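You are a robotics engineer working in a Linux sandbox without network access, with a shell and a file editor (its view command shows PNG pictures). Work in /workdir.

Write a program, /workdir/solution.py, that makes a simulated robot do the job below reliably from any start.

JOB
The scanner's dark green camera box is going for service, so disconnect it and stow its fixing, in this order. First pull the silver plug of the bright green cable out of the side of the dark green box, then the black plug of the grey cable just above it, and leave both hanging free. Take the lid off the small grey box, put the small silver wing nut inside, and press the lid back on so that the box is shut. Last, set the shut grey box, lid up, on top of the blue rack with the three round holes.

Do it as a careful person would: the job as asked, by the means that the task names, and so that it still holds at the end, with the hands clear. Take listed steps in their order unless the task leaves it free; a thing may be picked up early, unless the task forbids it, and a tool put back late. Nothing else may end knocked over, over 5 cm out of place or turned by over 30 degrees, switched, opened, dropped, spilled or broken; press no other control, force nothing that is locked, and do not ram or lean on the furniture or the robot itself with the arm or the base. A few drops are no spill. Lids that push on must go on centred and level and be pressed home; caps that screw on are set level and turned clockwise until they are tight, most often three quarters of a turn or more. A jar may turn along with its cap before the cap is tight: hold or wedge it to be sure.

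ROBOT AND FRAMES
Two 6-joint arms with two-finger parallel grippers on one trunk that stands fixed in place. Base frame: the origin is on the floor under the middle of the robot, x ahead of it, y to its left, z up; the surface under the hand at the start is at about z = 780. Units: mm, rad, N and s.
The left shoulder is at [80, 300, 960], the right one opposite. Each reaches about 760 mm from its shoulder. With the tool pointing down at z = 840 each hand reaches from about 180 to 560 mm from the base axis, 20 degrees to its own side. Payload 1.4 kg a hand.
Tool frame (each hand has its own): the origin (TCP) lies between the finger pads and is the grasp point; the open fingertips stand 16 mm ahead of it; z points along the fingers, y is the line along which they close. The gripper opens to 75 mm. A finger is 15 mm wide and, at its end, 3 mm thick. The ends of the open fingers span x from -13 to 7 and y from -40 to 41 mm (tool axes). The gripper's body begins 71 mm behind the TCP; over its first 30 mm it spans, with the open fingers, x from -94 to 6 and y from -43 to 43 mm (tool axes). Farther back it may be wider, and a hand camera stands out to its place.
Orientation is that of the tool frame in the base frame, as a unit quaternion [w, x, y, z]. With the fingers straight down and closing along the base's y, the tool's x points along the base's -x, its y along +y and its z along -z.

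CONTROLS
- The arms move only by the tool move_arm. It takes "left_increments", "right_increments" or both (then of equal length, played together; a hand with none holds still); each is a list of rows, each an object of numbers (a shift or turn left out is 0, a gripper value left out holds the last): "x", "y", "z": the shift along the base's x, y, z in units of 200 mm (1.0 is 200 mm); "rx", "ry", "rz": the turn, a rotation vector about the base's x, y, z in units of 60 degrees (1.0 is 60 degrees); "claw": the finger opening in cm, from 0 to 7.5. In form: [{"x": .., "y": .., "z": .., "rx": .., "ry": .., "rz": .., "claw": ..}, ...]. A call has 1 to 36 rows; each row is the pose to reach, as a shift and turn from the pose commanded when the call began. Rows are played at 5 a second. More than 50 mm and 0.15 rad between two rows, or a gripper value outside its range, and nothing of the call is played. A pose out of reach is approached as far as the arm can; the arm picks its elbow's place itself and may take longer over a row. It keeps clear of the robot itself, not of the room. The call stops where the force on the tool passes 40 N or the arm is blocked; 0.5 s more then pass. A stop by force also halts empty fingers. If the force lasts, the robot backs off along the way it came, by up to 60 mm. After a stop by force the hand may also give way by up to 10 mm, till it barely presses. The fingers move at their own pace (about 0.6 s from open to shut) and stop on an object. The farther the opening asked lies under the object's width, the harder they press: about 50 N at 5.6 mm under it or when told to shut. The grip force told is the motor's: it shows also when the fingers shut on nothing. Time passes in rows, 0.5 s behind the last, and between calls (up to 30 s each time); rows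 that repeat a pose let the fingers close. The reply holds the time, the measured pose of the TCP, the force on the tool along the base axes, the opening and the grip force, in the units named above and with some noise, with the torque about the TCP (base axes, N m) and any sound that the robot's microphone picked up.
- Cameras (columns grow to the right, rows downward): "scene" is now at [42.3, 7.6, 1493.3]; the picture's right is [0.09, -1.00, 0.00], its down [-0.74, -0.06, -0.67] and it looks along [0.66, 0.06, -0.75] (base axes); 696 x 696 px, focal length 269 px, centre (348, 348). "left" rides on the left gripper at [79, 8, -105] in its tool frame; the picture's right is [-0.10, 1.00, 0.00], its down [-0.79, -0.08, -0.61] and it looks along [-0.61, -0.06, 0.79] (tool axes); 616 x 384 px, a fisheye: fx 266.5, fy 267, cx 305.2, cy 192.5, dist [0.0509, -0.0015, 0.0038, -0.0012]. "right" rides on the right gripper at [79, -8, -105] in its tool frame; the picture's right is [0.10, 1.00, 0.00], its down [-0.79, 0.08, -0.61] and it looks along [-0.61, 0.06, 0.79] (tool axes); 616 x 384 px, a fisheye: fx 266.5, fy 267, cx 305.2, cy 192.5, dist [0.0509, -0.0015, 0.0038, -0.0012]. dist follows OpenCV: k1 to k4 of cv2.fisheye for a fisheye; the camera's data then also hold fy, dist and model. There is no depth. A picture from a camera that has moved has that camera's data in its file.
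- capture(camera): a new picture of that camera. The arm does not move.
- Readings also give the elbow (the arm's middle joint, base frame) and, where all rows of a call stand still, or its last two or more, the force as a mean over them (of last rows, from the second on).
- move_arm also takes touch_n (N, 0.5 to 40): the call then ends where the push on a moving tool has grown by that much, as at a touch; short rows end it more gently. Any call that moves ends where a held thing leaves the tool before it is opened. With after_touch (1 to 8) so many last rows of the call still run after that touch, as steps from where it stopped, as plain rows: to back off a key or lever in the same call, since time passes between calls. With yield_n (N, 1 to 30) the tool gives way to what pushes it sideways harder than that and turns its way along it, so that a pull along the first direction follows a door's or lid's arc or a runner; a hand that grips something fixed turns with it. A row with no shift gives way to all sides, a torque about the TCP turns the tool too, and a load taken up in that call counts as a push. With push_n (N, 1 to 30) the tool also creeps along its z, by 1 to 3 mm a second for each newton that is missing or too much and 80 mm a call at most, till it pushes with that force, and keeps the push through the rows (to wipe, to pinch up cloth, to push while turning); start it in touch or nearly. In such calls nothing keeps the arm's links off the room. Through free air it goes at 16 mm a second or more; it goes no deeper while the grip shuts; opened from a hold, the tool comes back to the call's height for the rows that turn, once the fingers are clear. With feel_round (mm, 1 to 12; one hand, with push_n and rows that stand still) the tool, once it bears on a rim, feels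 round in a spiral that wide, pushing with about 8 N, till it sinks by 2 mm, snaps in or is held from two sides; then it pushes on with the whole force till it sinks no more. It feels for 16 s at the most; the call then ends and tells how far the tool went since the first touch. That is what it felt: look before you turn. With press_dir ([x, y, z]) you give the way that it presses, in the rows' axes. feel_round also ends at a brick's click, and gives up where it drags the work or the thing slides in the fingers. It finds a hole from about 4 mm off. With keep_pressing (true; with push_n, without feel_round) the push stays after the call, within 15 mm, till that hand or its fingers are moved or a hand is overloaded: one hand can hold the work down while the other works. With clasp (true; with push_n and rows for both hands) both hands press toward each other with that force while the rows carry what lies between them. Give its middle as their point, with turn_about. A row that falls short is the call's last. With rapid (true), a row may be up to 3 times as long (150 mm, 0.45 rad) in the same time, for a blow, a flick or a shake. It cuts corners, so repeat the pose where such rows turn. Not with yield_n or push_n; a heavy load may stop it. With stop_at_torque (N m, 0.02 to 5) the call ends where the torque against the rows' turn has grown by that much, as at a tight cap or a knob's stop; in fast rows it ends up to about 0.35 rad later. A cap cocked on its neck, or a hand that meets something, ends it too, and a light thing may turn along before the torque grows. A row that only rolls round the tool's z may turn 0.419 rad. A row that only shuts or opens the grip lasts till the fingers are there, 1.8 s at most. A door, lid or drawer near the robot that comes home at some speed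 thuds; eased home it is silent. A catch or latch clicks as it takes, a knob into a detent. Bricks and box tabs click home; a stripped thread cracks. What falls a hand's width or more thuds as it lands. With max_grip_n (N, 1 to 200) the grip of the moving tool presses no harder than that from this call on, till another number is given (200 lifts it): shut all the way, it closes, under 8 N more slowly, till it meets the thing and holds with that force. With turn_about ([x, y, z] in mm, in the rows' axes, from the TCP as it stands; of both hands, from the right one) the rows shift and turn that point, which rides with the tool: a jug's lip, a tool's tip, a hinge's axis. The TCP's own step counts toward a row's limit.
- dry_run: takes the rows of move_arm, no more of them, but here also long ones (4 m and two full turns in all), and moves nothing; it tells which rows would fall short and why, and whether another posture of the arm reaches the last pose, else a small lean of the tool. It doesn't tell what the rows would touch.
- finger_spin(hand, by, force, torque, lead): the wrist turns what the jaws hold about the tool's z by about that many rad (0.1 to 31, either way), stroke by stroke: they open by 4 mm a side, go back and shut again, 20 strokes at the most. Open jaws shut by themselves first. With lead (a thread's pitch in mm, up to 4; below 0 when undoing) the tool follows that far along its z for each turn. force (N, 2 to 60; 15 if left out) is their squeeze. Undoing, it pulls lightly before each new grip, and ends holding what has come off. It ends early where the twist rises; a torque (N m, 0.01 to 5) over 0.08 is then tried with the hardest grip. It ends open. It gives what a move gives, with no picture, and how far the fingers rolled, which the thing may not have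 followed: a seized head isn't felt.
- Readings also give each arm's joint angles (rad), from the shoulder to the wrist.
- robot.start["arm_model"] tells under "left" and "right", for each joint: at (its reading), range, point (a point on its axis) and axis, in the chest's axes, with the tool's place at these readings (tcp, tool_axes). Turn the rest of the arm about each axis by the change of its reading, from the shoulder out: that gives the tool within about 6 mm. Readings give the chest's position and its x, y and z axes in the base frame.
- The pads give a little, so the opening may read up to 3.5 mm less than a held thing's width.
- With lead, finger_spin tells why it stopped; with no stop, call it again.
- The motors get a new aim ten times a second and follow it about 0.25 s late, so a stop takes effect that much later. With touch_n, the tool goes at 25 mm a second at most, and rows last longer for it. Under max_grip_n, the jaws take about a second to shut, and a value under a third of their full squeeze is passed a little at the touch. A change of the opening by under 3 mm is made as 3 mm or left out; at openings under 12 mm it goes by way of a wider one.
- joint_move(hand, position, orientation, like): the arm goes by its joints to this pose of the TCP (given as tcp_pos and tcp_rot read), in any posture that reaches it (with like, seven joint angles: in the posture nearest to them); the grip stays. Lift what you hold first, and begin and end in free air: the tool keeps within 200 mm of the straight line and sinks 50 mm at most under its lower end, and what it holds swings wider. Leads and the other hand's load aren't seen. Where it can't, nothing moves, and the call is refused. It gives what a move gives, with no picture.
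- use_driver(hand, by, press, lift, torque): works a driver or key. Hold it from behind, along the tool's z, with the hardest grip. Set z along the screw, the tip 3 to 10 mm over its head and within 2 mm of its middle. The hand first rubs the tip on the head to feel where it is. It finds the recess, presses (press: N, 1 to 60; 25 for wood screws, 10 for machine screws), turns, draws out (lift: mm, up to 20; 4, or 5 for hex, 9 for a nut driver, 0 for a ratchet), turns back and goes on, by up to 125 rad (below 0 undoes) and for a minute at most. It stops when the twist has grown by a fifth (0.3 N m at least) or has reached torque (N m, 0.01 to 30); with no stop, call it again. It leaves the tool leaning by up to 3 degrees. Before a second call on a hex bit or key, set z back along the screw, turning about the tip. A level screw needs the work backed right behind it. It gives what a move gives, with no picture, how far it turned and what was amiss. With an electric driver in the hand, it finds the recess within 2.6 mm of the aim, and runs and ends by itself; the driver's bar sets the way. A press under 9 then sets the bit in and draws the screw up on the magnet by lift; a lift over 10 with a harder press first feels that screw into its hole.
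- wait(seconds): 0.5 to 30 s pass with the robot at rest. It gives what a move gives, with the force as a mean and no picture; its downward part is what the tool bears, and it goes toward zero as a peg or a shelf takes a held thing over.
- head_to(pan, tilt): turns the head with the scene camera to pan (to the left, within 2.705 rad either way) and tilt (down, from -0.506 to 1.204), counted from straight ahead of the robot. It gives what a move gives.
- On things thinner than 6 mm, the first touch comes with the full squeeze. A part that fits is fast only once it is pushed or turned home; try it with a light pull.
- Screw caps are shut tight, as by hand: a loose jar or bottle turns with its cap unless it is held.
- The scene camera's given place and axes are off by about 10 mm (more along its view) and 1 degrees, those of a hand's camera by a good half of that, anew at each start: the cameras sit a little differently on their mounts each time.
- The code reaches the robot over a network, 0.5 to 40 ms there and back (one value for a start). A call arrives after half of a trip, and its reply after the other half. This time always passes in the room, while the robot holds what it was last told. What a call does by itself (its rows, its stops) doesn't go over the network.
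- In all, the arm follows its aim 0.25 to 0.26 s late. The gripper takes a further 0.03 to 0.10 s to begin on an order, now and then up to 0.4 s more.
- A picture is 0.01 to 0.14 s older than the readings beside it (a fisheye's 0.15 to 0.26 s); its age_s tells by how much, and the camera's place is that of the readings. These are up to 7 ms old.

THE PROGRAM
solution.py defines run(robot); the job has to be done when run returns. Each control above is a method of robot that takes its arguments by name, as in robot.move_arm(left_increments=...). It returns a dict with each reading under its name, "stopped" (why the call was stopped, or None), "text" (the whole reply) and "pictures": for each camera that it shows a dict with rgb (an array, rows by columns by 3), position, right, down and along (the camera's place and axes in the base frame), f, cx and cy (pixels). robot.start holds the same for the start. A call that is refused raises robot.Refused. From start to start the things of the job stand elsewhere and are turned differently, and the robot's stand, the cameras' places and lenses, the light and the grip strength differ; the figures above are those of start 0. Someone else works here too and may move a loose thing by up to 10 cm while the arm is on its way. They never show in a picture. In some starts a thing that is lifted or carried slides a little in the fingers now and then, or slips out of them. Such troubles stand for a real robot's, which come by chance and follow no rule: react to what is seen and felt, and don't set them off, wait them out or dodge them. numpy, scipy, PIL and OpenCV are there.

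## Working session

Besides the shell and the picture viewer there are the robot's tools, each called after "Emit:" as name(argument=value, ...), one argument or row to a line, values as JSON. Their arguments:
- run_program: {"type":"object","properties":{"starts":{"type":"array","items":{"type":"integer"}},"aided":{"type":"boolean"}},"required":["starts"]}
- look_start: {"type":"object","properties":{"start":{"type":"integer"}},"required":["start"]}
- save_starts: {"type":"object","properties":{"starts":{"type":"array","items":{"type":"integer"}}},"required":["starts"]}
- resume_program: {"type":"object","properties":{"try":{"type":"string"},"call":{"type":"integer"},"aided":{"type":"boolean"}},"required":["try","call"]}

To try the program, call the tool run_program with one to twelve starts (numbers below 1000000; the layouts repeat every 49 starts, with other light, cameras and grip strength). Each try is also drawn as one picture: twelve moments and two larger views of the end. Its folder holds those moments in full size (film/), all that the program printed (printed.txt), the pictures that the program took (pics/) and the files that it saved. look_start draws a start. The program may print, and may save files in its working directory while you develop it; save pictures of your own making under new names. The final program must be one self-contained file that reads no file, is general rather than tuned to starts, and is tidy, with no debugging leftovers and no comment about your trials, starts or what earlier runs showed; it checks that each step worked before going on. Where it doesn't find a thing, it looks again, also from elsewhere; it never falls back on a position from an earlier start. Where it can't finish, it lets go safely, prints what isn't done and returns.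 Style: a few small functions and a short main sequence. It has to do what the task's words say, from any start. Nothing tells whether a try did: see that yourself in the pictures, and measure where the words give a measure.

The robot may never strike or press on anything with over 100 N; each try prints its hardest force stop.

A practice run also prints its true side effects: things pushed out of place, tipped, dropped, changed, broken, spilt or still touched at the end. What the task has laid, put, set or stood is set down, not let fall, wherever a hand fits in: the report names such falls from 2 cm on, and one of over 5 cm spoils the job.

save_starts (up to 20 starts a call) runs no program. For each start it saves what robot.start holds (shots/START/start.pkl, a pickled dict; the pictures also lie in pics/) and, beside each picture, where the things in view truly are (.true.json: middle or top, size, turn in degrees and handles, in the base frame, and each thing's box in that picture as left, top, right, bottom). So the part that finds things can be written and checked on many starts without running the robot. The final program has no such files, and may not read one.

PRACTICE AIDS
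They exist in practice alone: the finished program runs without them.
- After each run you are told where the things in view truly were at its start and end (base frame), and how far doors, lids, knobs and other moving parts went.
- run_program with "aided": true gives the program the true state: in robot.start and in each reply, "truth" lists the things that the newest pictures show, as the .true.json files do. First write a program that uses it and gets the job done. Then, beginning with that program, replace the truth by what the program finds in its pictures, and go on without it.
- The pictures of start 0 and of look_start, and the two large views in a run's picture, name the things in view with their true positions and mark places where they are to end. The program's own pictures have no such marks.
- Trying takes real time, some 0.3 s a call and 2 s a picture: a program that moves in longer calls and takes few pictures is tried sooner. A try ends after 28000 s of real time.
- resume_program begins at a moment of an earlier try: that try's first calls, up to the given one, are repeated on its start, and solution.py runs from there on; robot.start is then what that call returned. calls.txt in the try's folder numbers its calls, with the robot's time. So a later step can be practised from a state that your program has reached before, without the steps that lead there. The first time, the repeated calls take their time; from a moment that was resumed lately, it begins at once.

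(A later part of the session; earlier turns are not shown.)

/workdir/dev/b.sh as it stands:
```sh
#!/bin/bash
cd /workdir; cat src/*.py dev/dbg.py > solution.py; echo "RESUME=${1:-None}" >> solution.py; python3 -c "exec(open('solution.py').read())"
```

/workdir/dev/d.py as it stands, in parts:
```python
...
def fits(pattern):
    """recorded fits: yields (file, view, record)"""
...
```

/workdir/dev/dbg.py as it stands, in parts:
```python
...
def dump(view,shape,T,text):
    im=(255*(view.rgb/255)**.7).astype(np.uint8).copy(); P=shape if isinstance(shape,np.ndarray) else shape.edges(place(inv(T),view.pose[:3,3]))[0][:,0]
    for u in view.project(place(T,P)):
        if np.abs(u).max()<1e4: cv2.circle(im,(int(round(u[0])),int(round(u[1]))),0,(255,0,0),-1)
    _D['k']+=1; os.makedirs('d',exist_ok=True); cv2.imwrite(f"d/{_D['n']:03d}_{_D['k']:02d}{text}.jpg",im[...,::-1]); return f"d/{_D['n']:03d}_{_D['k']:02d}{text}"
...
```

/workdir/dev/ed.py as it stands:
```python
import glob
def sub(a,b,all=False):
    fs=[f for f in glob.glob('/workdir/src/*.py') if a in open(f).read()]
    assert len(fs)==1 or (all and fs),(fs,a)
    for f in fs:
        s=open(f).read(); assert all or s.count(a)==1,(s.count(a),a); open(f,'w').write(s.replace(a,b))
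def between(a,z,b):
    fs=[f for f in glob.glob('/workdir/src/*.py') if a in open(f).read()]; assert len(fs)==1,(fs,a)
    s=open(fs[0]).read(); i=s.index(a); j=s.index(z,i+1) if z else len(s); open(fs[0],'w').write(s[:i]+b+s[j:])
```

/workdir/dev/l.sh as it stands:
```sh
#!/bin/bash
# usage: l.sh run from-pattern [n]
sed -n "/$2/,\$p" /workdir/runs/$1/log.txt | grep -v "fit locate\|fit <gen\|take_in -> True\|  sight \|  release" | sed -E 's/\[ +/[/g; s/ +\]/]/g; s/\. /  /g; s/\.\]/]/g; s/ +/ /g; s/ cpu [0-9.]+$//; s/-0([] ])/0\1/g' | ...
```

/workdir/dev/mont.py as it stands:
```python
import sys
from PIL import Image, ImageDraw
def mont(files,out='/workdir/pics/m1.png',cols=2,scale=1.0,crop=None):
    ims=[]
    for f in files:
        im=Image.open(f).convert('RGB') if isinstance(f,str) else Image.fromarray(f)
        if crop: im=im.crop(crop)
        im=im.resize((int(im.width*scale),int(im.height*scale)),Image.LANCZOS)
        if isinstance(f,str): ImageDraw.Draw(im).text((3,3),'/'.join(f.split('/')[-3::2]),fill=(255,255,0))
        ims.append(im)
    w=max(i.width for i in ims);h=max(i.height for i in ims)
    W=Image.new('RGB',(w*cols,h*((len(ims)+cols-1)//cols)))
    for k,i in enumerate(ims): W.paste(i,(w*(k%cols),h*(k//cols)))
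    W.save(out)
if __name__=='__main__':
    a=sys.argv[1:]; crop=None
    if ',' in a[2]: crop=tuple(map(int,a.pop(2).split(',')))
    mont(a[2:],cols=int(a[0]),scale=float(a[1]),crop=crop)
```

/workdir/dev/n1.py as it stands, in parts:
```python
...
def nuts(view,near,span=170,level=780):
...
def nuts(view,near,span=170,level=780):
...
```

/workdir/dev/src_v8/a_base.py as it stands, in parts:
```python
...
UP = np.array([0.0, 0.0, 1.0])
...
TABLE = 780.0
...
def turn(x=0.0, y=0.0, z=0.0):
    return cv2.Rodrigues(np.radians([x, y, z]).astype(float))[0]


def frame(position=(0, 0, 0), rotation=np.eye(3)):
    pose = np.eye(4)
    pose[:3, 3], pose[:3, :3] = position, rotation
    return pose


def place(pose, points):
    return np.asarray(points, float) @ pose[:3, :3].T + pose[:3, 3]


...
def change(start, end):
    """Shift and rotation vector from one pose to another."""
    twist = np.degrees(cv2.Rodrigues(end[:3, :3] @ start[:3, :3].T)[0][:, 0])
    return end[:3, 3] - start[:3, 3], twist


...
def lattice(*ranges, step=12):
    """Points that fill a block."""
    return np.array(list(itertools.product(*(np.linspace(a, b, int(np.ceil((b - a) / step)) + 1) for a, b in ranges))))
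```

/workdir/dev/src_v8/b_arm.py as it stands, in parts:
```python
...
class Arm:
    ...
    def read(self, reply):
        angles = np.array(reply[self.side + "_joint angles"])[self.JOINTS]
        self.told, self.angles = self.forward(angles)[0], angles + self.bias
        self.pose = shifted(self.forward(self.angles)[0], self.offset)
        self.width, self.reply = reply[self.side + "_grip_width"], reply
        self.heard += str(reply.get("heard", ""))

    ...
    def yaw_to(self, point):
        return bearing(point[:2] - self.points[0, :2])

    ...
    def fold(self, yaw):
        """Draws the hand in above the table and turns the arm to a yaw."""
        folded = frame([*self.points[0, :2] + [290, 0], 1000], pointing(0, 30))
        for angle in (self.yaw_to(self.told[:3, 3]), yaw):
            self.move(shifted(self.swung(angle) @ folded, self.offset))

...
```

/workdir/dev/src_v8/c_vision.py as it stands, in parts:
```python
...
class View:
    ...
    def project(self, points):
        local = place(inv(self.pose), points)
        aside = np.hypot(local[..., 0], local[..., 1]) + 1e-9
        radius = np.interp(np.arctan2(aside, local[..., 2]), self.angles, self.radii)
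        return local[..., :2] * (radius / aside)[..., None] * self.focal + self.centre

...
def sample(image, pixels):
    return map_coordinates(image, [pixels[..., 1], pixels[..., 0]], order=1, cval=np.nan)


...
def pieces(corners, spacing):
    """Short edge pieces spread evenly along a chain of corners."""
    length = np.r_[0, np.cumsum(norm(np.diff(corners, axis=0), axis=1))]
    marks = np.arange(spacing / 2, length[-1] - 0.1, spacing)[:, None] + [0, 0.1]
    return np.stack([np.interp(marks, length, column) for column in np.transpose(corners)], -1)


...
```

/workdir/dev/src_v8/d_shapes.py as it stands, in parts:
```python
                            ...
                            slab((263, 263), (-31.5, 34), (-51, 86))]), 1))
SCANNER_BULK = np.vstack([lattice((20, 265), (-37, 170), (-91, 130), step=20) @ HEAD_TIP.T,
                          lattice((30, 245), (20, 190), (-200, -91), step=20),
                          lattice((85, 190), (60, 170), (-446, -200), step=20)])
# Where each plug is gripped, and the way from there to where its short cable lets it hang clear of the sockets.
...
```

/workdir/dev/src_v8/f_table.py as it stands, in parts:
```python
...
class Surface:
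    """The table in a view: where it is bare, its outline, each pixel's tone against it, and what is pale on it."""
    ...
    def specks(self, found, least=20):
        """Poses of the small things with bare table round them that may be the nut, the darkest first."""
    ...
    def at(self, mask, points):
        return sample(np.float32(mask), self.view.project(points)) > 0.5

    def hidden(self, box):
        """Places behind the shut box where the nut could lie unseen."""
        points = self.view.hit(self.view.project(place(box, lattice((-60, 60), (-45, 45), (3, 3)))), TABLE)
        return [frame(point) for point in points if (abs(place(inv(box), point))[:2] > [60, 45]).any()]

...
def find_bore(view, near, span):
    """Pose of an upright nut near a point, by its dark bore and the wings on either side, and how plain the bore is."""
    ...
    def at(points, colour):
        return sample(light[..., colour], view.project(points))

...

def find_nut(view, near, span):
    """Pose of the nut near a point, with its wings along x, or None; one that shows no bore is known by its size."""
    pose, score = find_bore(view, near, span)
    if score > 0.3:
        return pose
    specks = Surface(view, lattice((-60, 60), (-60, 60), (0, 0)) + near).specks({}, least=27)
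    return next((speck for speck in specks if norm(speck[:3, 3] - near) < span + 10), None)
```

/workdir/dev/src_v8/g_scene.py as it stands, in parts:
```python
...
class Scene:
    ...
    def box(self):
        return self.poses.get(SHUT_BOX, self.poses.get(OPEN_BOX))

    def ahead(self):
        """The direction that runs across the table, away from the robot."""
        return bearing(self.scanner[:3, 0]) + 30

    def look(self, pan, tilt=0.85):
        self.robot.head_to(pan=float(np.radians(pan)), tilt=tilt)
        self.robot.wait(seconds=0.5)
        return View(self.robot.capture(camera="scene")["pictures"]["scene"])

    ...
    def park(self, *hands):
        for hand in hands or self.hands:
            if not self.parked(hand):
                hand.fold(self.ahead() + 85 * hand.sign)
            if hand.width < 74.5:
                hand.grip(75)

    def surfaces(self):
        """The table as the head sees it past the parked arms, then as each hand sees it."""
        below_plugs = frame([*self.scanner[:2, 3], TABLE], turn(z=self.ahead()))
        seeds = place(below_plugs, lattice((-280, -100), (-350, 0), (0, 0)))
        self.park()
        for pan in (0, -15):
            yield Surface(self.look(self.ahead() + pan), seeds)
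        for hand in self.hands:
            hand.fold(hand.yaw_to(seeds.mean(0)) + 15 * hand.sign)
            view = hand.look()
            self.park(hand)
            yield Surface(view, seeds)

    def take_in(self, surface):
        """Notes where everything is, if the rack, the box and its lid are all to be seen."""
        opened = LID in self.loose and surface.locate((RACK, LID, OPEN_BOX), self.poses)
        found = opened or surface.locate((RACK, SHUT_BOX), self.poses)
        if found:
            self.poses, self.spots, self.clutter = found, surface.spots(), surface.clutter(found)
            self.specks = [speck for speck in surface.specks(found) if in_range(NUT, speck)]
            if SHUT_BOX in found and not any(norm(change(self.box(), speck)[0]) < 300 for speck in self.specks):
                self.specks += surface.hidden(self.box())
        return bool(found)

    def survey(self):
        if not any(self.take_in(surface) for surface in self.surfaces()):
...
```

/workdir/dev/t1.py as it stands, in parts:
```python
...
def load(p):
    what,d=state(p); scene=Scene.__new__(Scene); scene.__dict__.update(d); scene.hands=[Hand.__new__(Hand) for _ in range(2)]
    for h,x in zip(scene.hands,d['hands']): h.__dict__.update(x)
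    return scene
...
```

View /workdir/pics/m1.png

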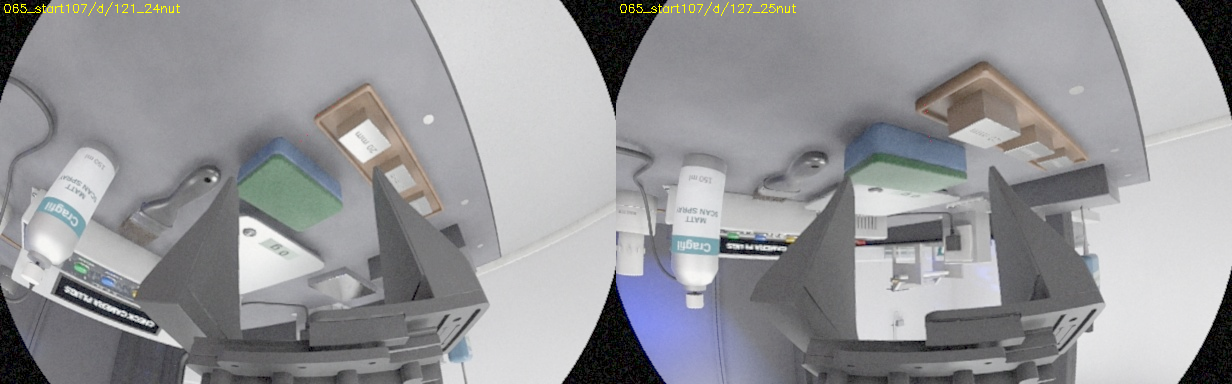

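```bash
cd /workdir; cat > /tmp/t4.py <<'EOF'
exec(open('/workdir/dev/d.py').read())
from multiprocessing import Pool
def job(pat):
    o=[]
    for f,v,r in fits(pat+'/d/*nut'):
        T,s,near=r['T'],r['q'],r['guess']
        su=Surface(v,lattice((-60,60),(-60,60),(0,0))+near); sp=su.specks({},least=27)
        d=min([norm(x[:2,3]-T[:2,3]) for x in sp],default=999)
        ring=place(T,pieces(np.array([turn(z=a)[:,0] for a in range(0,361,10)])*38,4)[:,0]); vis=np.isfinite(sample(v.channels['tone'],v.project(ring)))
        bare=su.at(su.bare,ring)[vis].mean()
        P=place(T,lattice((-15,15),(-15,15),(5,5),step=2)); g=np.nanmean(abs(sample(v.channels['green'],v.project(P))-np.median(v.channels['green'][su.bare])))
        p=pickle.load(open('/workdir/runs/'+f.split('/d/')[0]+'/d/'+f.split('/d/')[1][:3]+'.pic','rb'))
        seen=any(t['name']=='wing nut' and t['box'][0]-8<v.project(T[:3,3]+9*UP)[0]<t['box'][2]+8 and t['box'][1]-8<v.project(T[:3,3]+9*UP)[1]<t['box'][3]+8 for t in [{**t,'box':[x for k,x in t.items() if 'box' in k][0]} for t in p['truth'] or [] if any('box' in k for k in t)]) if 0 else any(t['name']=='wing nut' and norm(np.array(t['centre'][:2])-T[:2,3])<48 for t in p['truth'] or [])
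        o.append((round(float(s),2),r['spread'],seen,round(d),round(float(bare),2),round(float(g),2),f))
    return o
if __name__=='__main__':
    R=sum(Pool(2).map(job,[d[14:] for d in sorted(glob.glob('/workdir/runs/06[0-5]_*')+glob.glob('/workdir/runs/05[2469]_*'))]),[])
    pickle.dump(R,open('/tmp/nuts.pkl','wb'))
    for r in sorted(R):
        if 0.12<r[0]<0.56: print(*r)
    G=[r for r in R if r[0]>=.56]; print(len(G),'no speck',sum(r[3]>20 for r in G),'bare',sorted(r[4] for r in G)[:8],'green',sorted(r[5] for r in G)[-6:])
EOF
python3 /tmp/t4.py 2>&1 | cut -c1-120
```

```text
0.16 40 False 999 0.42 0.01 054_start26/d/167_53nut
0.18 40 True 6 0.92 0.04 061_start54/d/122_24nut
0.22 40 True 7 0.93 0.02 062_start103/d/158_29nut
0.28 40 True 7 0.95 0.02 062_start152/d/124_21nut
0.3 40 True 2 1.0 0.01 054_start24/d/115_56nut
0.32 40 False 999 0.62 0.16 065_start107/d/121_24nut
0.33 40 True 3 1.0 0.02 065_start106/d/114_24nut
0.36 40 True 7 0.93 0.02 056_start5/d/119_27nut
0.38 40 True 2 1.0 0.02 064_start79/d/119_13nut
0.39 40 True 5 1.0 0.02 061_start60/d/151_25nut
0.4 40 True 3 1.0 0.01 065_start105/d/123_24nut
0.41 40 True 4 0.98 0.02 065_start79/d/121_24nut
0.42 40 True 5 1.0 0.01 063_start78/d/118_21nut
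0.44 20 False 222 0.37 0.23 065_start107/d/127_25nut
0.45 40 True 5 1.0 0.01 059_start30/d/118_27nut
0.45 40 True 7 0.95 0.02 062_start54/d/127_26nut
0.47 40 True 5 1.0 0.01 056_start28/d/120_24nut
0.47 40 True 7 1.0 0.01 060_start55/d/122_21nut
0.48 40 True 4 0.95 0.01 061_start57/d/141_47nut
0.48 40 True 7 1.0 0.01 065_start102/d/117_27nut
0.5 20 True 7 1.0 0.02 054_start24/d/120_57nut
0.51 40 True 5 0.98 0.02 061_start57/d/115_33nut
0.52 20 True 5 1.0 0.01 063_start67/d/130_34nut
0.52 40 True 3 1.0 0.01 056_start32/d/116_30nut
0.52 40 True 5 1.0 0.01 056_start33/d/142_24nut
0.53 40 True 3 1.0 0.01 065_start100/d/119_24nut
0.53 40 True 4 1.0 0.01 059_start33/d/121_29nut
0.55 20 True 8 0.97 0.02 060_start56/d/122_25nut
0.55 40 True 5 1.0 0.01 056_start30/d/128_27nut
174 no speck 0 bare [0.7, 0.7, 0.73, 0.73, 0.8, 0.9, 0.92, 0.93] green [0.02, 0.02, 0.02, 0.02, 0.03, 0.03]
```

```bash
cd /workdir; cat > /tmp/e.py <<'EOF'
import sys; sys.path.insert(0,'/workdir/dev')
from ed import *
between('''def find_nut(view, near, span):''',None,'''def find_nut(view, near, span):
    """Pose of the nut near a point, with its wings along x, or None; it is known by its size or by a plain bore."""
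    pose, score = find_bore(view, near, span)
    specks = Surface(view, lattice((-60, 60), (-60, 60), (0, 0)) + near).specks({}, least=27)
    if score > (0.3 if any(norm(change(speck, pose)[0]) < 15 for speck in specks) else 0.55):
        return pose
    return next((speck for speck in specks if norm(speck[:3, 3] - near) < span + 10), None)


''')
sub('''    def look(self, pan, tilt=0.85):''','''    def apron(self):
        """Points of the table in front of the scanner."""
        below_plugs = frame([*self.scanner[:2, 3], TABLE], turn(z=self.ahead()))
        return place(below_plugs, lattice((-280, -100), (-350, 0), (0, 0)))

    def look(self, pan, tilt=0.85):''')
between('''        below_plugs = frame([*self.scanner[:2, 3], TABLE], turn(z=self.ahead()))
        seeds''','''    def take_in''','''        self.park()
        for pan in (0, -15):
            yield Surface(self.look(self.ahead() + pan), self.apron())
        for hand in self.hands:
            hand.fold(hand.yaw_to(self.apron().mean(0)) + 15 * hand.sign)
            view = hand.look()
            self.park(hand)
            yield Surface(view, self.apron())

''')
sub('''                self.specks += surface.hidden(self.box())
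''','''                self.specks += surface.hidden(self.box())
            apron = cKDTree(self.apron())
            self.specks.sort(key=lambda speck: apron.query(speck[:3, 3])[0] > 200)
''')
sub('''                          lattice((30, 245), (20, 190), (-200, -91), step=20),
''','''                          lattice((-50, 10), (20, 120), (-50, 60), step=20),
                          lattice((30, 245), (20, 190), (-200, -91), step=20),
''')
sub('''SCANNER_BULK = ''','''# Its head, its cables, its neck and its post.
SCANNER_BULK = ''')
EOF
python3 /tmp/e.py; python3 dev/plan.py > /tmp/plan_new3.txt 2>&1; diff /tmp/plan_new2.txt /tmp/plan_new3.txt | cut -c1-170; dev/b.sh; awk 'length>120' src/*.py
```

```text
(no output)
```

Emit:
run_program(
  starts=[107,108,110,111,112,113,114,115,116,117,118,119],
  aided=true,
)

```text
start 107: the program ran to its end; ended at 389 s after 253 calls; force stops 0; side effects: none; picture: runs/066_start107/film.png
truly, at the start (base frame, mm): data plug middle [550.0, 226.0, 1226.0], turned -120.0 degrees; trigger plug middle [559.0, 231.0, 1268.0], turned -120.0 degrees; parts box middle [439.0, -50.0, 802.0], turned -90.0 degrees; wing nut middle [432.0, 56.0, 790.0], turned 63.0 degrees; blue component rack middle [739.0, -214.0, 830.0], turned -92.0 degrees; parts box lid middle [439.0, 400.0, 835.0], turned -90.0 degrees; parts box middle [439.0, 400.0, 802.0], turned -90.0 degrees; parts box lid middle [439.0, -50.0, 835.0], turned -90.0 degrees; black scanner lead middle [662.0, 447.0, 937.0]; black link cable middle [607.0, 389.0, 1161.0]; spray can button middle [555.0, 615.0, 927.0], slid to -0.0 (shut 0.0, open 4.0); matting spray can middle [555.0, 615.0, 848.0], turned -90.0 degrees; green data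 cable middle [554.0, 291.0, 1241.0]; camera box data socket middle [579.0, 209.0, 1226.0], slid to -0.0 (shut 0.0, open 0.0); grey trigger cable middle [554.0, 282.0, 1270.0]; camera box trigger socket middle [587.0, 215.0, 1268.0], slid to 0.0 (shut 0.0, open 0.0)
truly, at the end (base frame, mm): data plug middle [553.0, 245.0, 1178.0], turned -128.0 degrees; trigger plug middle [556.0, 251.0, 1230.0], turned -126.0 degrees; parts box middle [737.0, -269.0, 848.0], turned -2.0 degrees; blue component rack middle [739.0, -214.0, 830.0], turned -92.0 degrees; sponge middle [410.0, 780.0, 796.0]; parts box lid middle [439.0, 400.0, 835.0], turned -90.0 degrees; parts box middle [439.0, 400.0, 802.0], turned -90.0 degrees
truly, parts that move: spray can button slides from 0 (shut) to 4 (open) mm: -0 at the start, -0 to -0 on the way, -0 at the end; camera box data socket slides from 0 (shut) to 0 (open) mm: -0 at the start, -0 to -0 on the way, 0 at the end; camera box trigger socket slides from 0 (shut) to 0 (open) mm: 0 at the start, 0 to 0 on the way, 0 at the end; turning ring rack turns from 0 (shut) to 180 (open) degrees: -0 at the start, -0 to -0 on the way, -0 at the end
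The job is done.

start 108: the program ran to its end; ended at 425 s after 285 calls; force stops 0; side effects: none; picture: runs/066_start108/film.png
truly, at the start (base frame, mm): data plug middle [600.0, 176.0, 1226.0], turned -120.0 degrees; trigger plug middle [609.0, 181.0, 1268.0], turned -120.0 degrees; parts box middle [327.0, -100.0, 802.0], turned -90.0 degrees; wing nut middle [363.0, 79.0, 790.0], turned -44.0 degrees; blue component rack middle [663.0, -185.0, 830.0], turned -127.0 degrees; parts box lid middle [327.0, 350.0, 835.0], turned -90.0 degrees; parts box middle [327.0, 350.0, 802.0], turned -90.0 degrees; parts box lid middle [327.0, -100.0, 835.0], turned -90.0 degrees; black scanner lead middle [712.0, 397.0, 937.0]; matting spray can middle [605.0, 565.0, 848.0], turned -90.0 degrees; spray can button middle [605.0, 565.0, 927.0], slid to -0.0 (shut 0.0, open 4.0); black link cable middle [657.0, 339.0, 1161.0]; green data cable middle [604.0, 241.0, 1241.0]; camera box data socket middle [629.0, 159.0, 1226.0], slid to -0.0 (shut 0.0, open 0.0); grey trigger cable middle [604.0, 232.0, 1270.0]; dusting brush middle [620.0, 665.0, 788.0], turned -2.0 degrees
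truly, at the end (base frame, mm): data plug middle [603.0, 195.0, 1178.0], turned -128.0 degrees; trigger plug middle [605.0, 200.0, 1232.0], turned -126.0 degrees; parts box middle [625.0, -233.0, 848.0], turned -88.0 degrees; blue component rack middle [663.0, -185.0, 830.0], turned -127.0 degrees; gauge block middle [370.0, 720.0, 794.0], turned -85.0 degrees; parts box lid middle [327.0, 350.0, 835.0], turned -90.0 degrees; parts box middle [327.0, 350.0, 802.0], turned -90.0 degrees; gauge block middle [370.0, 785.0, 791.0], turned -89.0 degrees; gauge block tray middle [370.0, 785.0, 784.0], turned -90.0 degrees; gauge block middle [370.0, 850.0, 789.0], turned -93.0 degrees
truly, parts that move: spray can button slides from 0 (shut) to 4 (open) mm: -0 at the start, -0 to -0 on the way, -0 at the end; camera box data socket slides from 0 (shut) to 0 (open) mm: -0 at the start, -0 to -0 on the way, 0 at the end; camera box trigger socket slides from 0 (shut) to 0 (open) mm: 0 at the start, 0 to 0 on the way, 0 at the end
Could not put the wing nut in the box: the wing nut is not where it was seen
The job is done.

start 110: the program ran to its end; ended at 405 s after 280 calls; force stops 0; side effects: none; picture: runs/066_start110/film.png
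truly, at the start (base frame, mm): data plug middle [650.0, 226.0, 1226.0], turned -120.0 degrees; trigger plug middle [659.0, 231.0, 1268.0], turned -120.0 degrees; parts box middle [460.0, -164.0, 802.0], turned -90.0 degrees; wing nut middle [504.0, -88.0, 790.0], turned 180.0 degrees; blue component rack middle [777.0, -280.0, 830.0], turned -70.0 degrees; parts box lid middle [460.0, 286.0, 835.0], turned -90.0 degrees; parts box middle [460.0, 286.0, 802.0], turned -90.0 degrees; parts box lid middle [460.0, -164.0, 835.0], turned -90.0 degrees; black scanner lead middle [762.0, 447.0, 937.0]; spray can button middle [655.0, 615.0, 927.0], slid to -0.0 (shut 0.0, open 4.0); matting spray can middle [655.0, 615.0, 848.0], turned -90.0 degrees; black link cable middle [707.0, 389.0, 1161.0]; green data cable middle [654.0, 291.0, 1241.0]; camera box data socket middle [679.0, 209.0, 1226.0], slid to -0.0 (shut 0.0, open 0.0)
truly, at the end (base frame, mm): data plug middle [652.0, 245.0, 1178.0], turned -129.0 degrees; trigger plug middle [655.0, 251.0, 1231.0], turned -126.0 degrees; parts box middle [738.0, -225.0, 848.0], turned -82.0 degrees; wing nut middle [734.0, -226.0, 840.0], turned -171.0 degrees; blue component rack middle [777.0, -280.0, 830.0], turned -70.0 degrees
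truly, parts that move: spray can button slides from 0 (shut) to 4 (open) mm: -0 at the start, -0 to -0 on the way, -0 at the end; camera box data socket slides from 0 (shut) to 0 (open) mm: -0 at the start, -0 to -0 on the way, 0 at the end; camera box trigger socket slides from 0 (shut) to 0 (open) mm: 0 at the start, 0 to 0 on the way, 0 at the end
Could not put the wing nut in the box: the wing nut is not where it was seen
The job is done.

start 111: the program ran to its end; ended at 441 s after 276 calls; force stops 0; side effects: none; picture: runs/066_start111/film.png
truly, at the start (base frame, mm): data plug middle [655.0, -335.0, 1226.0], turned -165.0 degrees; trigger plug middle [665.0, -338.0, 1268.0], turned -165.0 degrees; parts box middle [366.0, -436.0, 802.0], turned -135.0 degrees; wing nut middle [477.0, -320.0, 790.0], turned -57.0 degrees; blue component rack middle [511.0, -663.0, 830.0], turned 47.0 degrees; parts box lid middle [366.0, -436.0, 835.0], turned -135.0 degrees; parts box lid middle [684.0, -118.0, 835.0], turned -135.0 degrees; parts box middle [684.0, -118.0, 802.0], turned -135.0 degrees; camera box data socket middle [663.0, -368.0, 1226.0], slid to -0.0 (shut 0.0, open 0.0)
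truly, at the end (base frame, mm): data plug middle [670.0, -323.0, 1178.0], turned -174.0 degrees; trigger plug middle [678.0, -319.0, 1235.0], turned -169.0 degrees; parts box middle [472.0, -713.0, 848.0], turned -131.0 degrees; blue component rack middle [511.0, -663.0, 830.0], turned 47.0 degrees
truly, parts that move: camera box data socket slides from 0 (shut) to 0 (open) mm: -0 at the start, -0 to -0 on the way, 0 at the end; camera box trigger socket slides from 0 (shut) to 0 (open) mm: 0 at the start, 0 to 0 on the way, 0 at the end; spray can button slides from 0 (shut) to 4 (open) mm: -0 at the start, -0 to -0 on the way, -0 at the end; turning ring rack turns from 0 (shut) to 180 (open) degrees: -0 at the start, -0 to -0 on the way, -0 at the end
The job is done.

start 112: the program ran to its end; ended at 446 s after 311 calls; force stops 0; side effects: none; picture: runs/066_start112/film.png
truly, at the start (base frame, mm): data plug middle [650.0, 226.0, 1226.0], turned -120.0 degrees; trigger plug middle [659.0, 231.0, 1268.0], turned -120.0 degrees; parts box middle [499.0, -50.0, 802.0], turned -90.0 degrees; wing nut middle [524.0, 103.0, 790.0], turned -93.0 degrees; blue component rack middle [662.0, -203.0, 830.0], turned 4.0 degrees; parts box lid middle [499.0, 400.0, 835.0], turned -90.0 degrees; parts box middle [499.0, 400.0, 802.0], turned -90.0 degrees; parts box lid middle [499.0, -50.0, 835.0], turned -90.0 degrees; black scanner lead middle [762.0, 447.0, 937.0]; spray can button middle [655.0, 615.0, 927.0], slid to -0.0 (shut 0.0, open 4.0); matting spray can middle [655.0, 615.0, 848.0], turned -90.0 degrees; black link cable middle [707.0, 389.0, 1161.0]; green data cable middle [654.0, 291.0, 1241.0]
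truly, at the end (base frame, mm): data plug middle [653.0, 245.0, 1178.0], turned -128.0 degrees; trigger plug middle [655.0, 249.0, 1231.0], turned -127.0 degrees; parts box middle [603.0, -209.0, 848.0], turned -86.0 degrees; wing nut middle [618.0, -223.0, 836.0], turned -148.0 degrees; blue component rack middle [662.0, -203.0, 830.0], turned 4.0 degrees; gauge block middle [420.0, 770.0, 794.0], turned -85.0 degrees
truly, parts that move: spray can button slides from 0 (shut) to 4 (open) mm: -0 at the start, -0 to -0 on the way, -0 at the end; camera box data socket slides from 0 (shut) to 0 (open) mm: -0 at the start, -0 to -0 on the way, 0 at the end; camera box trigger socket slides from 0 (shut) to 0 (open) mm: 0 at the start, 0 to 0 on the way, 0 at the end
Could not set the box on the rack: a move ended early: stopped in row 3 (right hand): the held thing left the tool; the commanded pose is now the measured one
Could not let go: a move ended early: stopped in row 1 (right hand): the held thing left the tool; the commanded pose is now the measured one
The job is done.

start 113: the program ran to its end; ended at 353 s after 263 calls; force stops 0; side effects: none; picture: runs/066_start113/film.png
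truly, at the start (base frame, mm): data plug middle [650.0, 176.0, 1226.0], turned -120.0 degrees; trigger plug middle [659.0, 181.0, 1268.0], turned -120.0 degrees; parts box middle [383.0, -100.0, 802.0], turned -90.0 degrees; wing nut middle [385.0, 89.0, 790.0], turned 133.0 degrees; blue component rack middle [652.0, -109.0, 830.0], turned 144.0 degrees; parts box lid middle [383.0, 350.0, 835.0], turned -90.0 degrees; parts box middle [383.0, 350.0, 802.0], turned -90.0 degrees; parts box lid middle [383.0, -100.0, 835.0], turned -90.0 degrees; matting spray can middle [655.0, 565.0, 848.0], turned -90.0 degrees; spray can button middle [655.0, 565.0, 927.0], slid to -0.0 (shut 0.0, open 4.0); black scanner lead middle [762.0, 397.0, 937.0]; black link cable middle [707.0, 339.0, 1161.0]; gauge block middle [420.0, 720.0, 794.0], turned -85.0 degrees; green data cable middle [654.0, 241.0, 1241.0]
truly, at the end (base frame, mm): data plug middle [653.0, 195.0, 1178.0], turned -128.0 degrees; trigger plug middle [655.0, 200.0, 1230.0], turned -127.0 degrees; parts box middle [609.0, -69.0, 848.0], turned -77.0 degrees; blue component rack middle [652.0, -109.0, 830.0], turned 144.0 degrees; gauge block middle [420.0, 720.0, 794.0], turned -85.0 degrees; parts box lid middle [383.0, 350.0, 835.0], turned -90.0 degrees; parts box middle [383.0, 350.0, 802.0], turned -90.0 degrees; gauge block middle [420.0, 785.0, 791.0], turned -89.0 degrees; gauge block tray middle [420.0, 785.0, 784.0], turned -90.0 degrees
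truly, parts that move: spray can button slides from 0 (shut) to 4 (open) mm: -0 at the start, -0 to -0 on the way, -0 at the end; camera box data socket slides from 0 (shut) to 0 (open) mm: -0 at the start, -0 to -0 on the way, 0 at the end; camera box trigger socket slides from 0 (shut) to 0 (open) mm: 0 at the start, 0 to 0 on the way, 0 at the end
The job is done.

start 114: the program ran to its end; ended at 477 s after 332 calls; force stops 0; side effects: none; picture: runs/066_start114/film.png
truly, at the start (base frame, mm): data plug middle [650.0, 276.0, 1226.0], turned -120.0 degrees; trigger plug middle [659.0, 281.0, 1268.0], turned -120.0 degrees; parts box middle [460.0, -136.0, 802.0], turned -90.0 degrees; wing nut middle [518.0, -110.0, 790.0], turned 90.0 degrees; blue component rack middle [717.0, -244.0, 830.0], turned 74.0 degrees; parts box lid middle [460.0, 314.0, 835.0], turned -90.0 degrees; parts box middle [460.0, 314.0, 802.0], turned -90.0 degrees; parts box lid middle [460.0, -136.0, 835.0], turned -90.0 degrees; black scanner lead middle [762.0, 497.0, 937.0]; black link cable middle [707.0, 439.0, 1161.0]; green data cable middle [654.0, 341.0, 1241.0]; camera box data socket middle [679.0, 259.0, 1226.0], slid to -0.0 (shut 0.0, open 0.0)
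truly, at the end (base frame, mm): data plug middle [653.0, 295.0, 1178.0], turned -128.0 degrees; trigger plug middle [656.0, 301.0, 1232.0], turned -126.0 degrees; parts box middle [699.0, -304.0, 848.0], turned -85.0 degrees; wing nut middle [704.0, -309.0, 840.0], turned 23.0 degrees; blue component rack middle [717.0, -244.0, 830.0], turned 74.0 degrees
truly, parts that move: camera box data socket slides from 0 (shut) to 0 (open) mm: -0 at the start, -0 to -0 on the way, 0 at the end; camera box trigger socket slides from 0 (shut) to 0 (open) mm: 0 at the start, 0 to 0 on the way, 0 at the end
The job is done.

start 115: the program ran to its end; ended at 356 s after 263 calls; force stops 0; side effects: none; picture: runs/066_start115/film.png
truly, at the start (base frame, mm): data plug middle [650.0, 176.0, 1226.0], turned -120.0 degrees; trigger plug middle [659.0, 181.0, 1268.0], turned -120.0 degrees; parts box middle [499.0, -100.0, 802.0], turned -90.0 degrees; wing nut middle [458.0, 69.0, 790.0], turned 92.0 degrees; blue component rack middle [656.0, -324.0, 830.0], turned -16.0 degrees; parts box lid middle [499.0, 350.0, 835.0], turned -90.0 degrees; parts box middle [499.0, 350.0, 802.0], turned -90.0 degrees; parts box lid middle [499.0, -100.0, 835.0], turned -90.0 degrees; spray can button middle [655.0, 565.0, 927.0], slid to -0.0 (shut 0.0, open 4.0); matting spray can middle [655.0, 565.0, 848.0], turned -90.0 degrees; black scanner lead middle [762.0, 397.0, 937.0]; black link cable middle [707.0, 339.0, 1161.0]; gauge block middle [420.0, 720.0, 794.0], turned -85.0 degrees; green data cable middle [654.0, 241.0, 1241.0]
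truly, at the end (base frame, mm): data plug middle [653.0, 195.0, 1178.0], turned -128.0 degrees; trigger plug middle [655.0, 199.0, 1234.0], turned -124.0 degrees; parts box middle [600.0, -308.0, 848.0], turned -95.0 degrees; wing nut middle [604.0, -313.0, 840.0], turned 86.0 degrees; blue component rack middle [656.0, -324.0, 830.0], turned -16.0 degrees; gauge block middle [420.0, 720.0, 794.0], turned -85.0 degrees; gauge block middle [420.0, 785.0, 791.0], turned -89.0 degrees; gauge block tray middle [420.0, 785.0, 784.0], turned -90.0 degrees
truly, parts that move: spray can button slides from 0 (shut) to 4 (open) mm: -0 at the start, -0 to -0 on the way, -0 at the end; camera box data socket slides from 0 (shut) to 0 (open) mm: -0 at the start, -0 to -0 on the way, 0 at the end; camera box trigger socket slides from 0 (shut) to 0 (open) mm: 0 at the start, 0 to 0 on the way, 0 at the end
The job is done.

start 116: the program ran to its end; ended at 383 s after 272 calls; force stops 0; side effects: none; picture: runs/066_start116/film.png
truly, at the start (base frame, mm): data plug middle [650.0, 276.0, 1226.0], turned -120.0 degrees; trigger plug middle [659.0, 281.0, 1268.0], turned -120.0 degrees; parts box middle [460.0, -137.0, 802.0], turned -90.0 degrees; wing nut middle [479.0, -23.0, 790.0], turned -46.0 degrees; blue component rack middle [759.0, -278.0, 830.0], turned -23.0 degrees; parts box lid middle [460.0, 313.0, 835.0], turned -90.0 degrees; parts box middle [460.0, 313.0, 802.0], turned -90.0 degrees; parts box lid middle [460.0, -137.0, 835.0], turned -90.0 degrees; black scanner lead middle [762.0, 497.0, 937.0]; black link cable middle [707.0, 439.0, 1161.0]; green data cable middle [654.0, 341.0, 1241.0]; camera box data socket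 middle [679.0, 259.0, 1226.0], slid to -0.0 (shut 0.0, open 0.0)
truly, at the end (base frame, mm): data plug middle [652.0, 295.0, 1178.0], turned -129.0 degrees; trigger plug middle [658.0, 304.0, 1226.0], turned -130.0 degrees; parts box middle [705.0, -250.0, 848.0], turned -62.0 degrees; wing nut middle [707.0, -248.0, 840.0], turned -61.0 degrees; blue component rack middle [759.0, -278.0, 830.0], turned -23.0 degrees
truly, parts that move: camera box data socket slides from 0 (shut) to 0 (open) mm: -0 at the start, -0 to -0 on the way, 0 at the end; camera box trigger socket slides from 0 (shut) to 0 (open) mm: 0 at the start, 0 to 0 on the way, 0 at the end
The job is done.

start 117: the program ran to its end; ended at 344 s after 250 calls; force stops 0; side effects: none; picture: runs/066_start117/film.png
truly, at the start (base frame, mm): data plug middle [650.0, 176.0, 1226.0], turned -120.0 degrees; trigger plug middle [659.0, 181.0, 1268.0], turned -120.0 degrees; parts box middle [408.0, -100.0, 802.0], turned -90.0 degrees; wing nut middle [498.0, 12.0, 790.0], turned 23.0 degrees; blue component rack middle [741.0, -227.0, 830.0], turned -12.0 degrees; parts box lid middle [408.0, 350.0, 835.0], turned -90.0 degrees; parts box middle [408.0, 350.0, 802.0], turned -90.0 degrees; parts box lid middle [408.0, -100.0, 835.0], turned -90.0 degrees; spray can button middle [655.0, 565.0, 927.0], slid to -0.0 (shut 0.0, open 4.0); matting spray can middle [655.0, 565.0, 848.0], turned -90.0 degrees; black scanner lead middle [762.0, 397.0, 937.0]; black link cable middle [707.0, 339.0, 1161.0]; gauge block middle [420.0, 720.0, 794.0], turned -85.0 degrees; green data cable middle [654.0, 241.0, 1241.0]
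truly, at the end (base frame, mm): data plug middle [653.0, 195.0, 1178.0], turned -128.0 degrees; trigger plug middle [655.0, 198.0, 1234.0], turned -126.0 degrees; parts box middle [681.0, -225.0, 848.0], turned -63.0 degrees; wing nut middle [681.0, -225.0, 840.0], turned 26.0 degrees; blue component rack middle [741.0, -227.0, 830.0], turned -12.0 degrees; gauge block middle [420.0, 720.0, 794.0], turned -85.0 degrees
truly, parts that move: spray can button slides from 0 (shut) to 4 (open) mm: -0 at the start, -0 to -0 on the way, -0 at the end; camera box data socket slides from 0 (shut) to 0 (open) mm: -0 at the start, -0 to -0 on the way, 0 at the end; camera box trigger socket slides from 0 (shut) to 0 (open) mm: 0 at the start, 0 to 0 on the way, 0 at the end
The job is done.

start 118: the program ran to its end; ended at 351 s after 266 calls; force stops 0; side effects: none; picture: runs/066_start118/film.png
truly, at the start (base frame, mm): data plug middle [650.0, 226.0, 1226.0], turned -120.0 degrees; trigger plug middle [659.0, 231.0, 1268.0], turned -120.0 degrees; parts box middle [460.0, -183.0, 802.0], turned -90.0 degrees; wing nut middle [383.0, -77.0, 790.0], turned -152.0 degrees; blue component rack middle [580.0, -332.0, 830.0], turned -3.0 degrees; parts box lid middle [460.0, 267.0, 835.0], turned -90.0 degrees; parts box middle [460.0, 267.0, 802.0], turned -90.0 degrees; parts box lid middle [460.0, -183.0, 835.0], turned -90.0 degrees; black scanner lead middle [762.0, 447.0, 937.0]; spray can button middle [655.0, 615.0, 927.0], slid to -0.0 (shut 0.0, open 4.0); matting spray can middle [655.0, 615.0, 848.0], turned -90.0 degrees; black link cable middle [707.0, 389.0, 1161.0]; green data cable middle [654.0, 291.0, 1241.0]; camera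 box data socket middle [679.0, 209.0, 1226.0], slid to -0.0 (shut 0.0, open 0.0)
truly, at the end (base frame, mm): data plug middle [653.0, 245.0, 1178.0], turned -128.0 degrees; trigger plug middle [655.0, 252.0, 1229.0], turned -127.0 degrees; parts box middle [524.0, -331.0, 848.0], turned -95.0 degrees; blue component rack middle [580.0, -332.0, 830.0], turned -4.0 degrees; gauge block middle [420.0, 770.0, 794.0], turned -85.0 degrees
truly, parts that move: spray can button slides from 0 (shut) to 4 (open) mm: -0 at the start, -0 to -0 on the way, -0 at the end; camera box data socket slides from 0 (shut) to 0 (open) mm: -0 at the start, -0 to -0 on the way, 0 at the end; camera box trigger socket slides from 0 (shut) to 0 (open) mm: 0 at the start, 0 to 0 on the way, 0 at the end
The job is done.

start 119: the program ran to its end; ended at 370 s after 254 calls; force stops 0; side effects: none; picture: runs/066_start119/film.png
truly, at the start (base frame, mm): data plug middle [650.0, 276.0, 1226.0], turned -120.0 degrees; trigger plug middle [659.0, 281.0, 1268.0], turned -120.0 degrees; parts box middle [460.0, -151.0, 802.0], turned -90.0 degrees; wing nut middle [504.0, -5.0, 790.0], turned -150.0 degrees; blue component rack middle [662.0, -191.0, 830.0], turned -93.0 degrees; parts box lid middle [460.0, 299.0, 835.0], turned -90.0 degrees; parts box middle [460.0, 299.0, 802.0], turned -90.0 degrees; parts box lid middle [460.0, -151.0, 835.0], turned -90.0 degrees; black scanner lead middle [762.0, 497.0, 937.0]; black link cable middle [707.0, 439.0, 1161.0]; green data cable middle [654.0, 341.0, 1241.0]; camera box data socket middle [679.0, 259.0, 1226.0], slid to -0.0 (shut 0.0, open 0.0)
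truly, at the end (base frame, mm): data plug middle [653.0, 295.0, 1178.0], turned -128.0 degrees; trigger plug middle [656.0, 301.0, 1231.0], turned -125.0 degrees; parts box middle [659.0, -252.0, 848.0], turned -72.0 degrees; wing nut middle [652.0, -254.0, 840.0], turned -175.0 degrees; blue component rack middle [662.0, -191.0, 830.0], turned -93.0 degrees
truly, parts that move: camera box data socket slides from 0 (shut) to 0 (open) mm: -0 at the start, -0 to -0 on the way, 0 at the end; camera box trigger socket slides from 0 (shut) to 0 (open) mm: 0 at the start, 0 to 0 on the way, 0 at the end
The job is done.
```

```bash
cd /workdir; rm -rf dev/src_v8; cp -r src dev/src_v8; for s in 108 110; do echo == $s; grep "nut \[\|nut s=\|FAILED" runs/066_start$s/log.txt | sed 's/TRUE.*nut \[/TRUE nut [/; s/ | .*//' | cut -c1-80 | head -7; done; dev/l.sh 066_start112 "STEP set the box" 24 | grep -v "fit sight" | cut -c1-150 | head -12; n=$(grep -m1 "left the tool" runs/066_start112/log.txt | sed 's/\[\([0-9]*\).*/\1/'); awk -v n=$n '$1>=n-4 && $1<=n+1' runs/066_start112/moves.txt | cut -d' ' -f1-3,10- | cut -c1-80; echo; for f in runs/06[0-6]_*/log.txt runs/05[2469]_*/log.txt; do n=$(grep -m1 "left the tool" $f | sed 's/\[\([0-9]*\).*/\1/'); [ -n "$n" ] && echo ${f:5:12} $(awk -v n=$n '$1>=n-1 && $1<=n' ${f/log/moves} | cut -d' ' -f1-3,11-13,20,23); done
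```

```text
== 108
[5 12s]    TRUE nut [363, 79, 790] -44.0 0
[122 184s]   nut s=0.95 [-2.  2.  0.] at [378.  76. 780.] 136
[127 188s]    TRUE nut [421, 19, 790] -43.0 0
[127 188s]   nut s=0.01 [ 1. 15.  0.] at [379.  91. 780.] 72
[127 188s] FAILED Failed('the wing nut is not where it was seen') ['stow_nut', '
[148 218s]   nut s=0.87 [7. 0. 0.] at [437.  15. 780.] 140
[153 224s]   nut s=0.79 [-3.  1.  0.] at [434.  16. 780.] 136
== 110
[5 12s]    TRUE nut [504, -88, 790] 180.0 0
[113 178s]   nut s=0.59 [-8.  1.  0.] at [ 524. -100.  780.] 4
[118 182s]    TRUE nut [509, -182, 790] 178.0 0
[118 182s]   nut s=0.01 [-13.   2.   0.] at [511. -98. 780.] 36
[118 182s] FAILED Failed('the wing nut is not where it was seen') ['stow_nut', '
[142 214s]   nut s=0.84 [-12.   4.   0.] at [ 527. -194.  780.] 176
[147 218s]   nut s=1.02 [0. 0. 0.] at [ 527. -194.  780.] 4
[222 311s] STEP set the box on the rack
[227 319s] TRUE nut [456, -5, 794] -47.0 0
[227 319s] cheapest -> (right, 90, 30, [601.6 -201.3 871] [0 0 -86.1]) 
[237 331s] TRUE lid [455, -6, 835] -34.0 0
[248 356s] close_on right box [7.2 -1.2 20.3] [149.9 0.1 -89.9] (44, 54) -> | now [459.3 -2.6 846.3] [-180 30.2 -124.6] w 49.0 
[250 360s] note stopped in row 3 (right hand): the held thing left the tool; the commanded pose is now the measured one None []
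[250 360s] FAILED Failed('a move ended early: stopped in row 3 (right hand): the held thing left the tool; the commanded pose is now the measured one'
[250 360s] STEP let go
[251 360s] note stopped in row 1 (right hand): the held thing left the tool; the commanded pose is now the measured one None []
[251 360s] FAILED Failed('a move ended early: stopped in row 1 (right hand): the held thing left the tool; the commanded pose is now the measured one'
[251 360s] STEP let go
[259 372s] STEP set the box on the rack
246 r 1 | 455 -2 871 | F 1 0 2 w 75.0 move _mv reach
247 r 3 | 455 -2 852 | F 0 -1 2 w 75.0 move _mv reach
248 r 1 | 455 -1 852 | F 1 0 1 w 49.0 grip close_on g
249 r 4 | 451 -4 870 | F -1 -1 -4 w 49.0 move _mv lift
250 r 3 | 449 -7 931 | F 0 0 0 w 0.0 move _mv travel
251 r 1 | 449 -7 931 | F 0 -1 0 w 0.0 grip let_go logged

061_start60/ 56 l 4 460 88 873 49.1 reach 57 l 1 460 88 876 0.0 reach
062_start103 62 l 5 543 2 869 48.9 reach 63 l 1 543 2 874 0.0 reach
063_start75/ 271 r 4 466 -131 870 49.6 lift 272 r 4 470 -130 884 0.0 travel
066_start112 249 r 4 451 -4 870 49.0 lift 250 r 3 449 -7 931 0.0 travel
056_start29/ 59 l 1 418 348 853 48.9 g 60 l 4 419 348 890 0.0 reach
059_start16/ 144 r 3 515 -120 870 11.5 travel 145 r 10 502 -39 872 0.0 travel
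```

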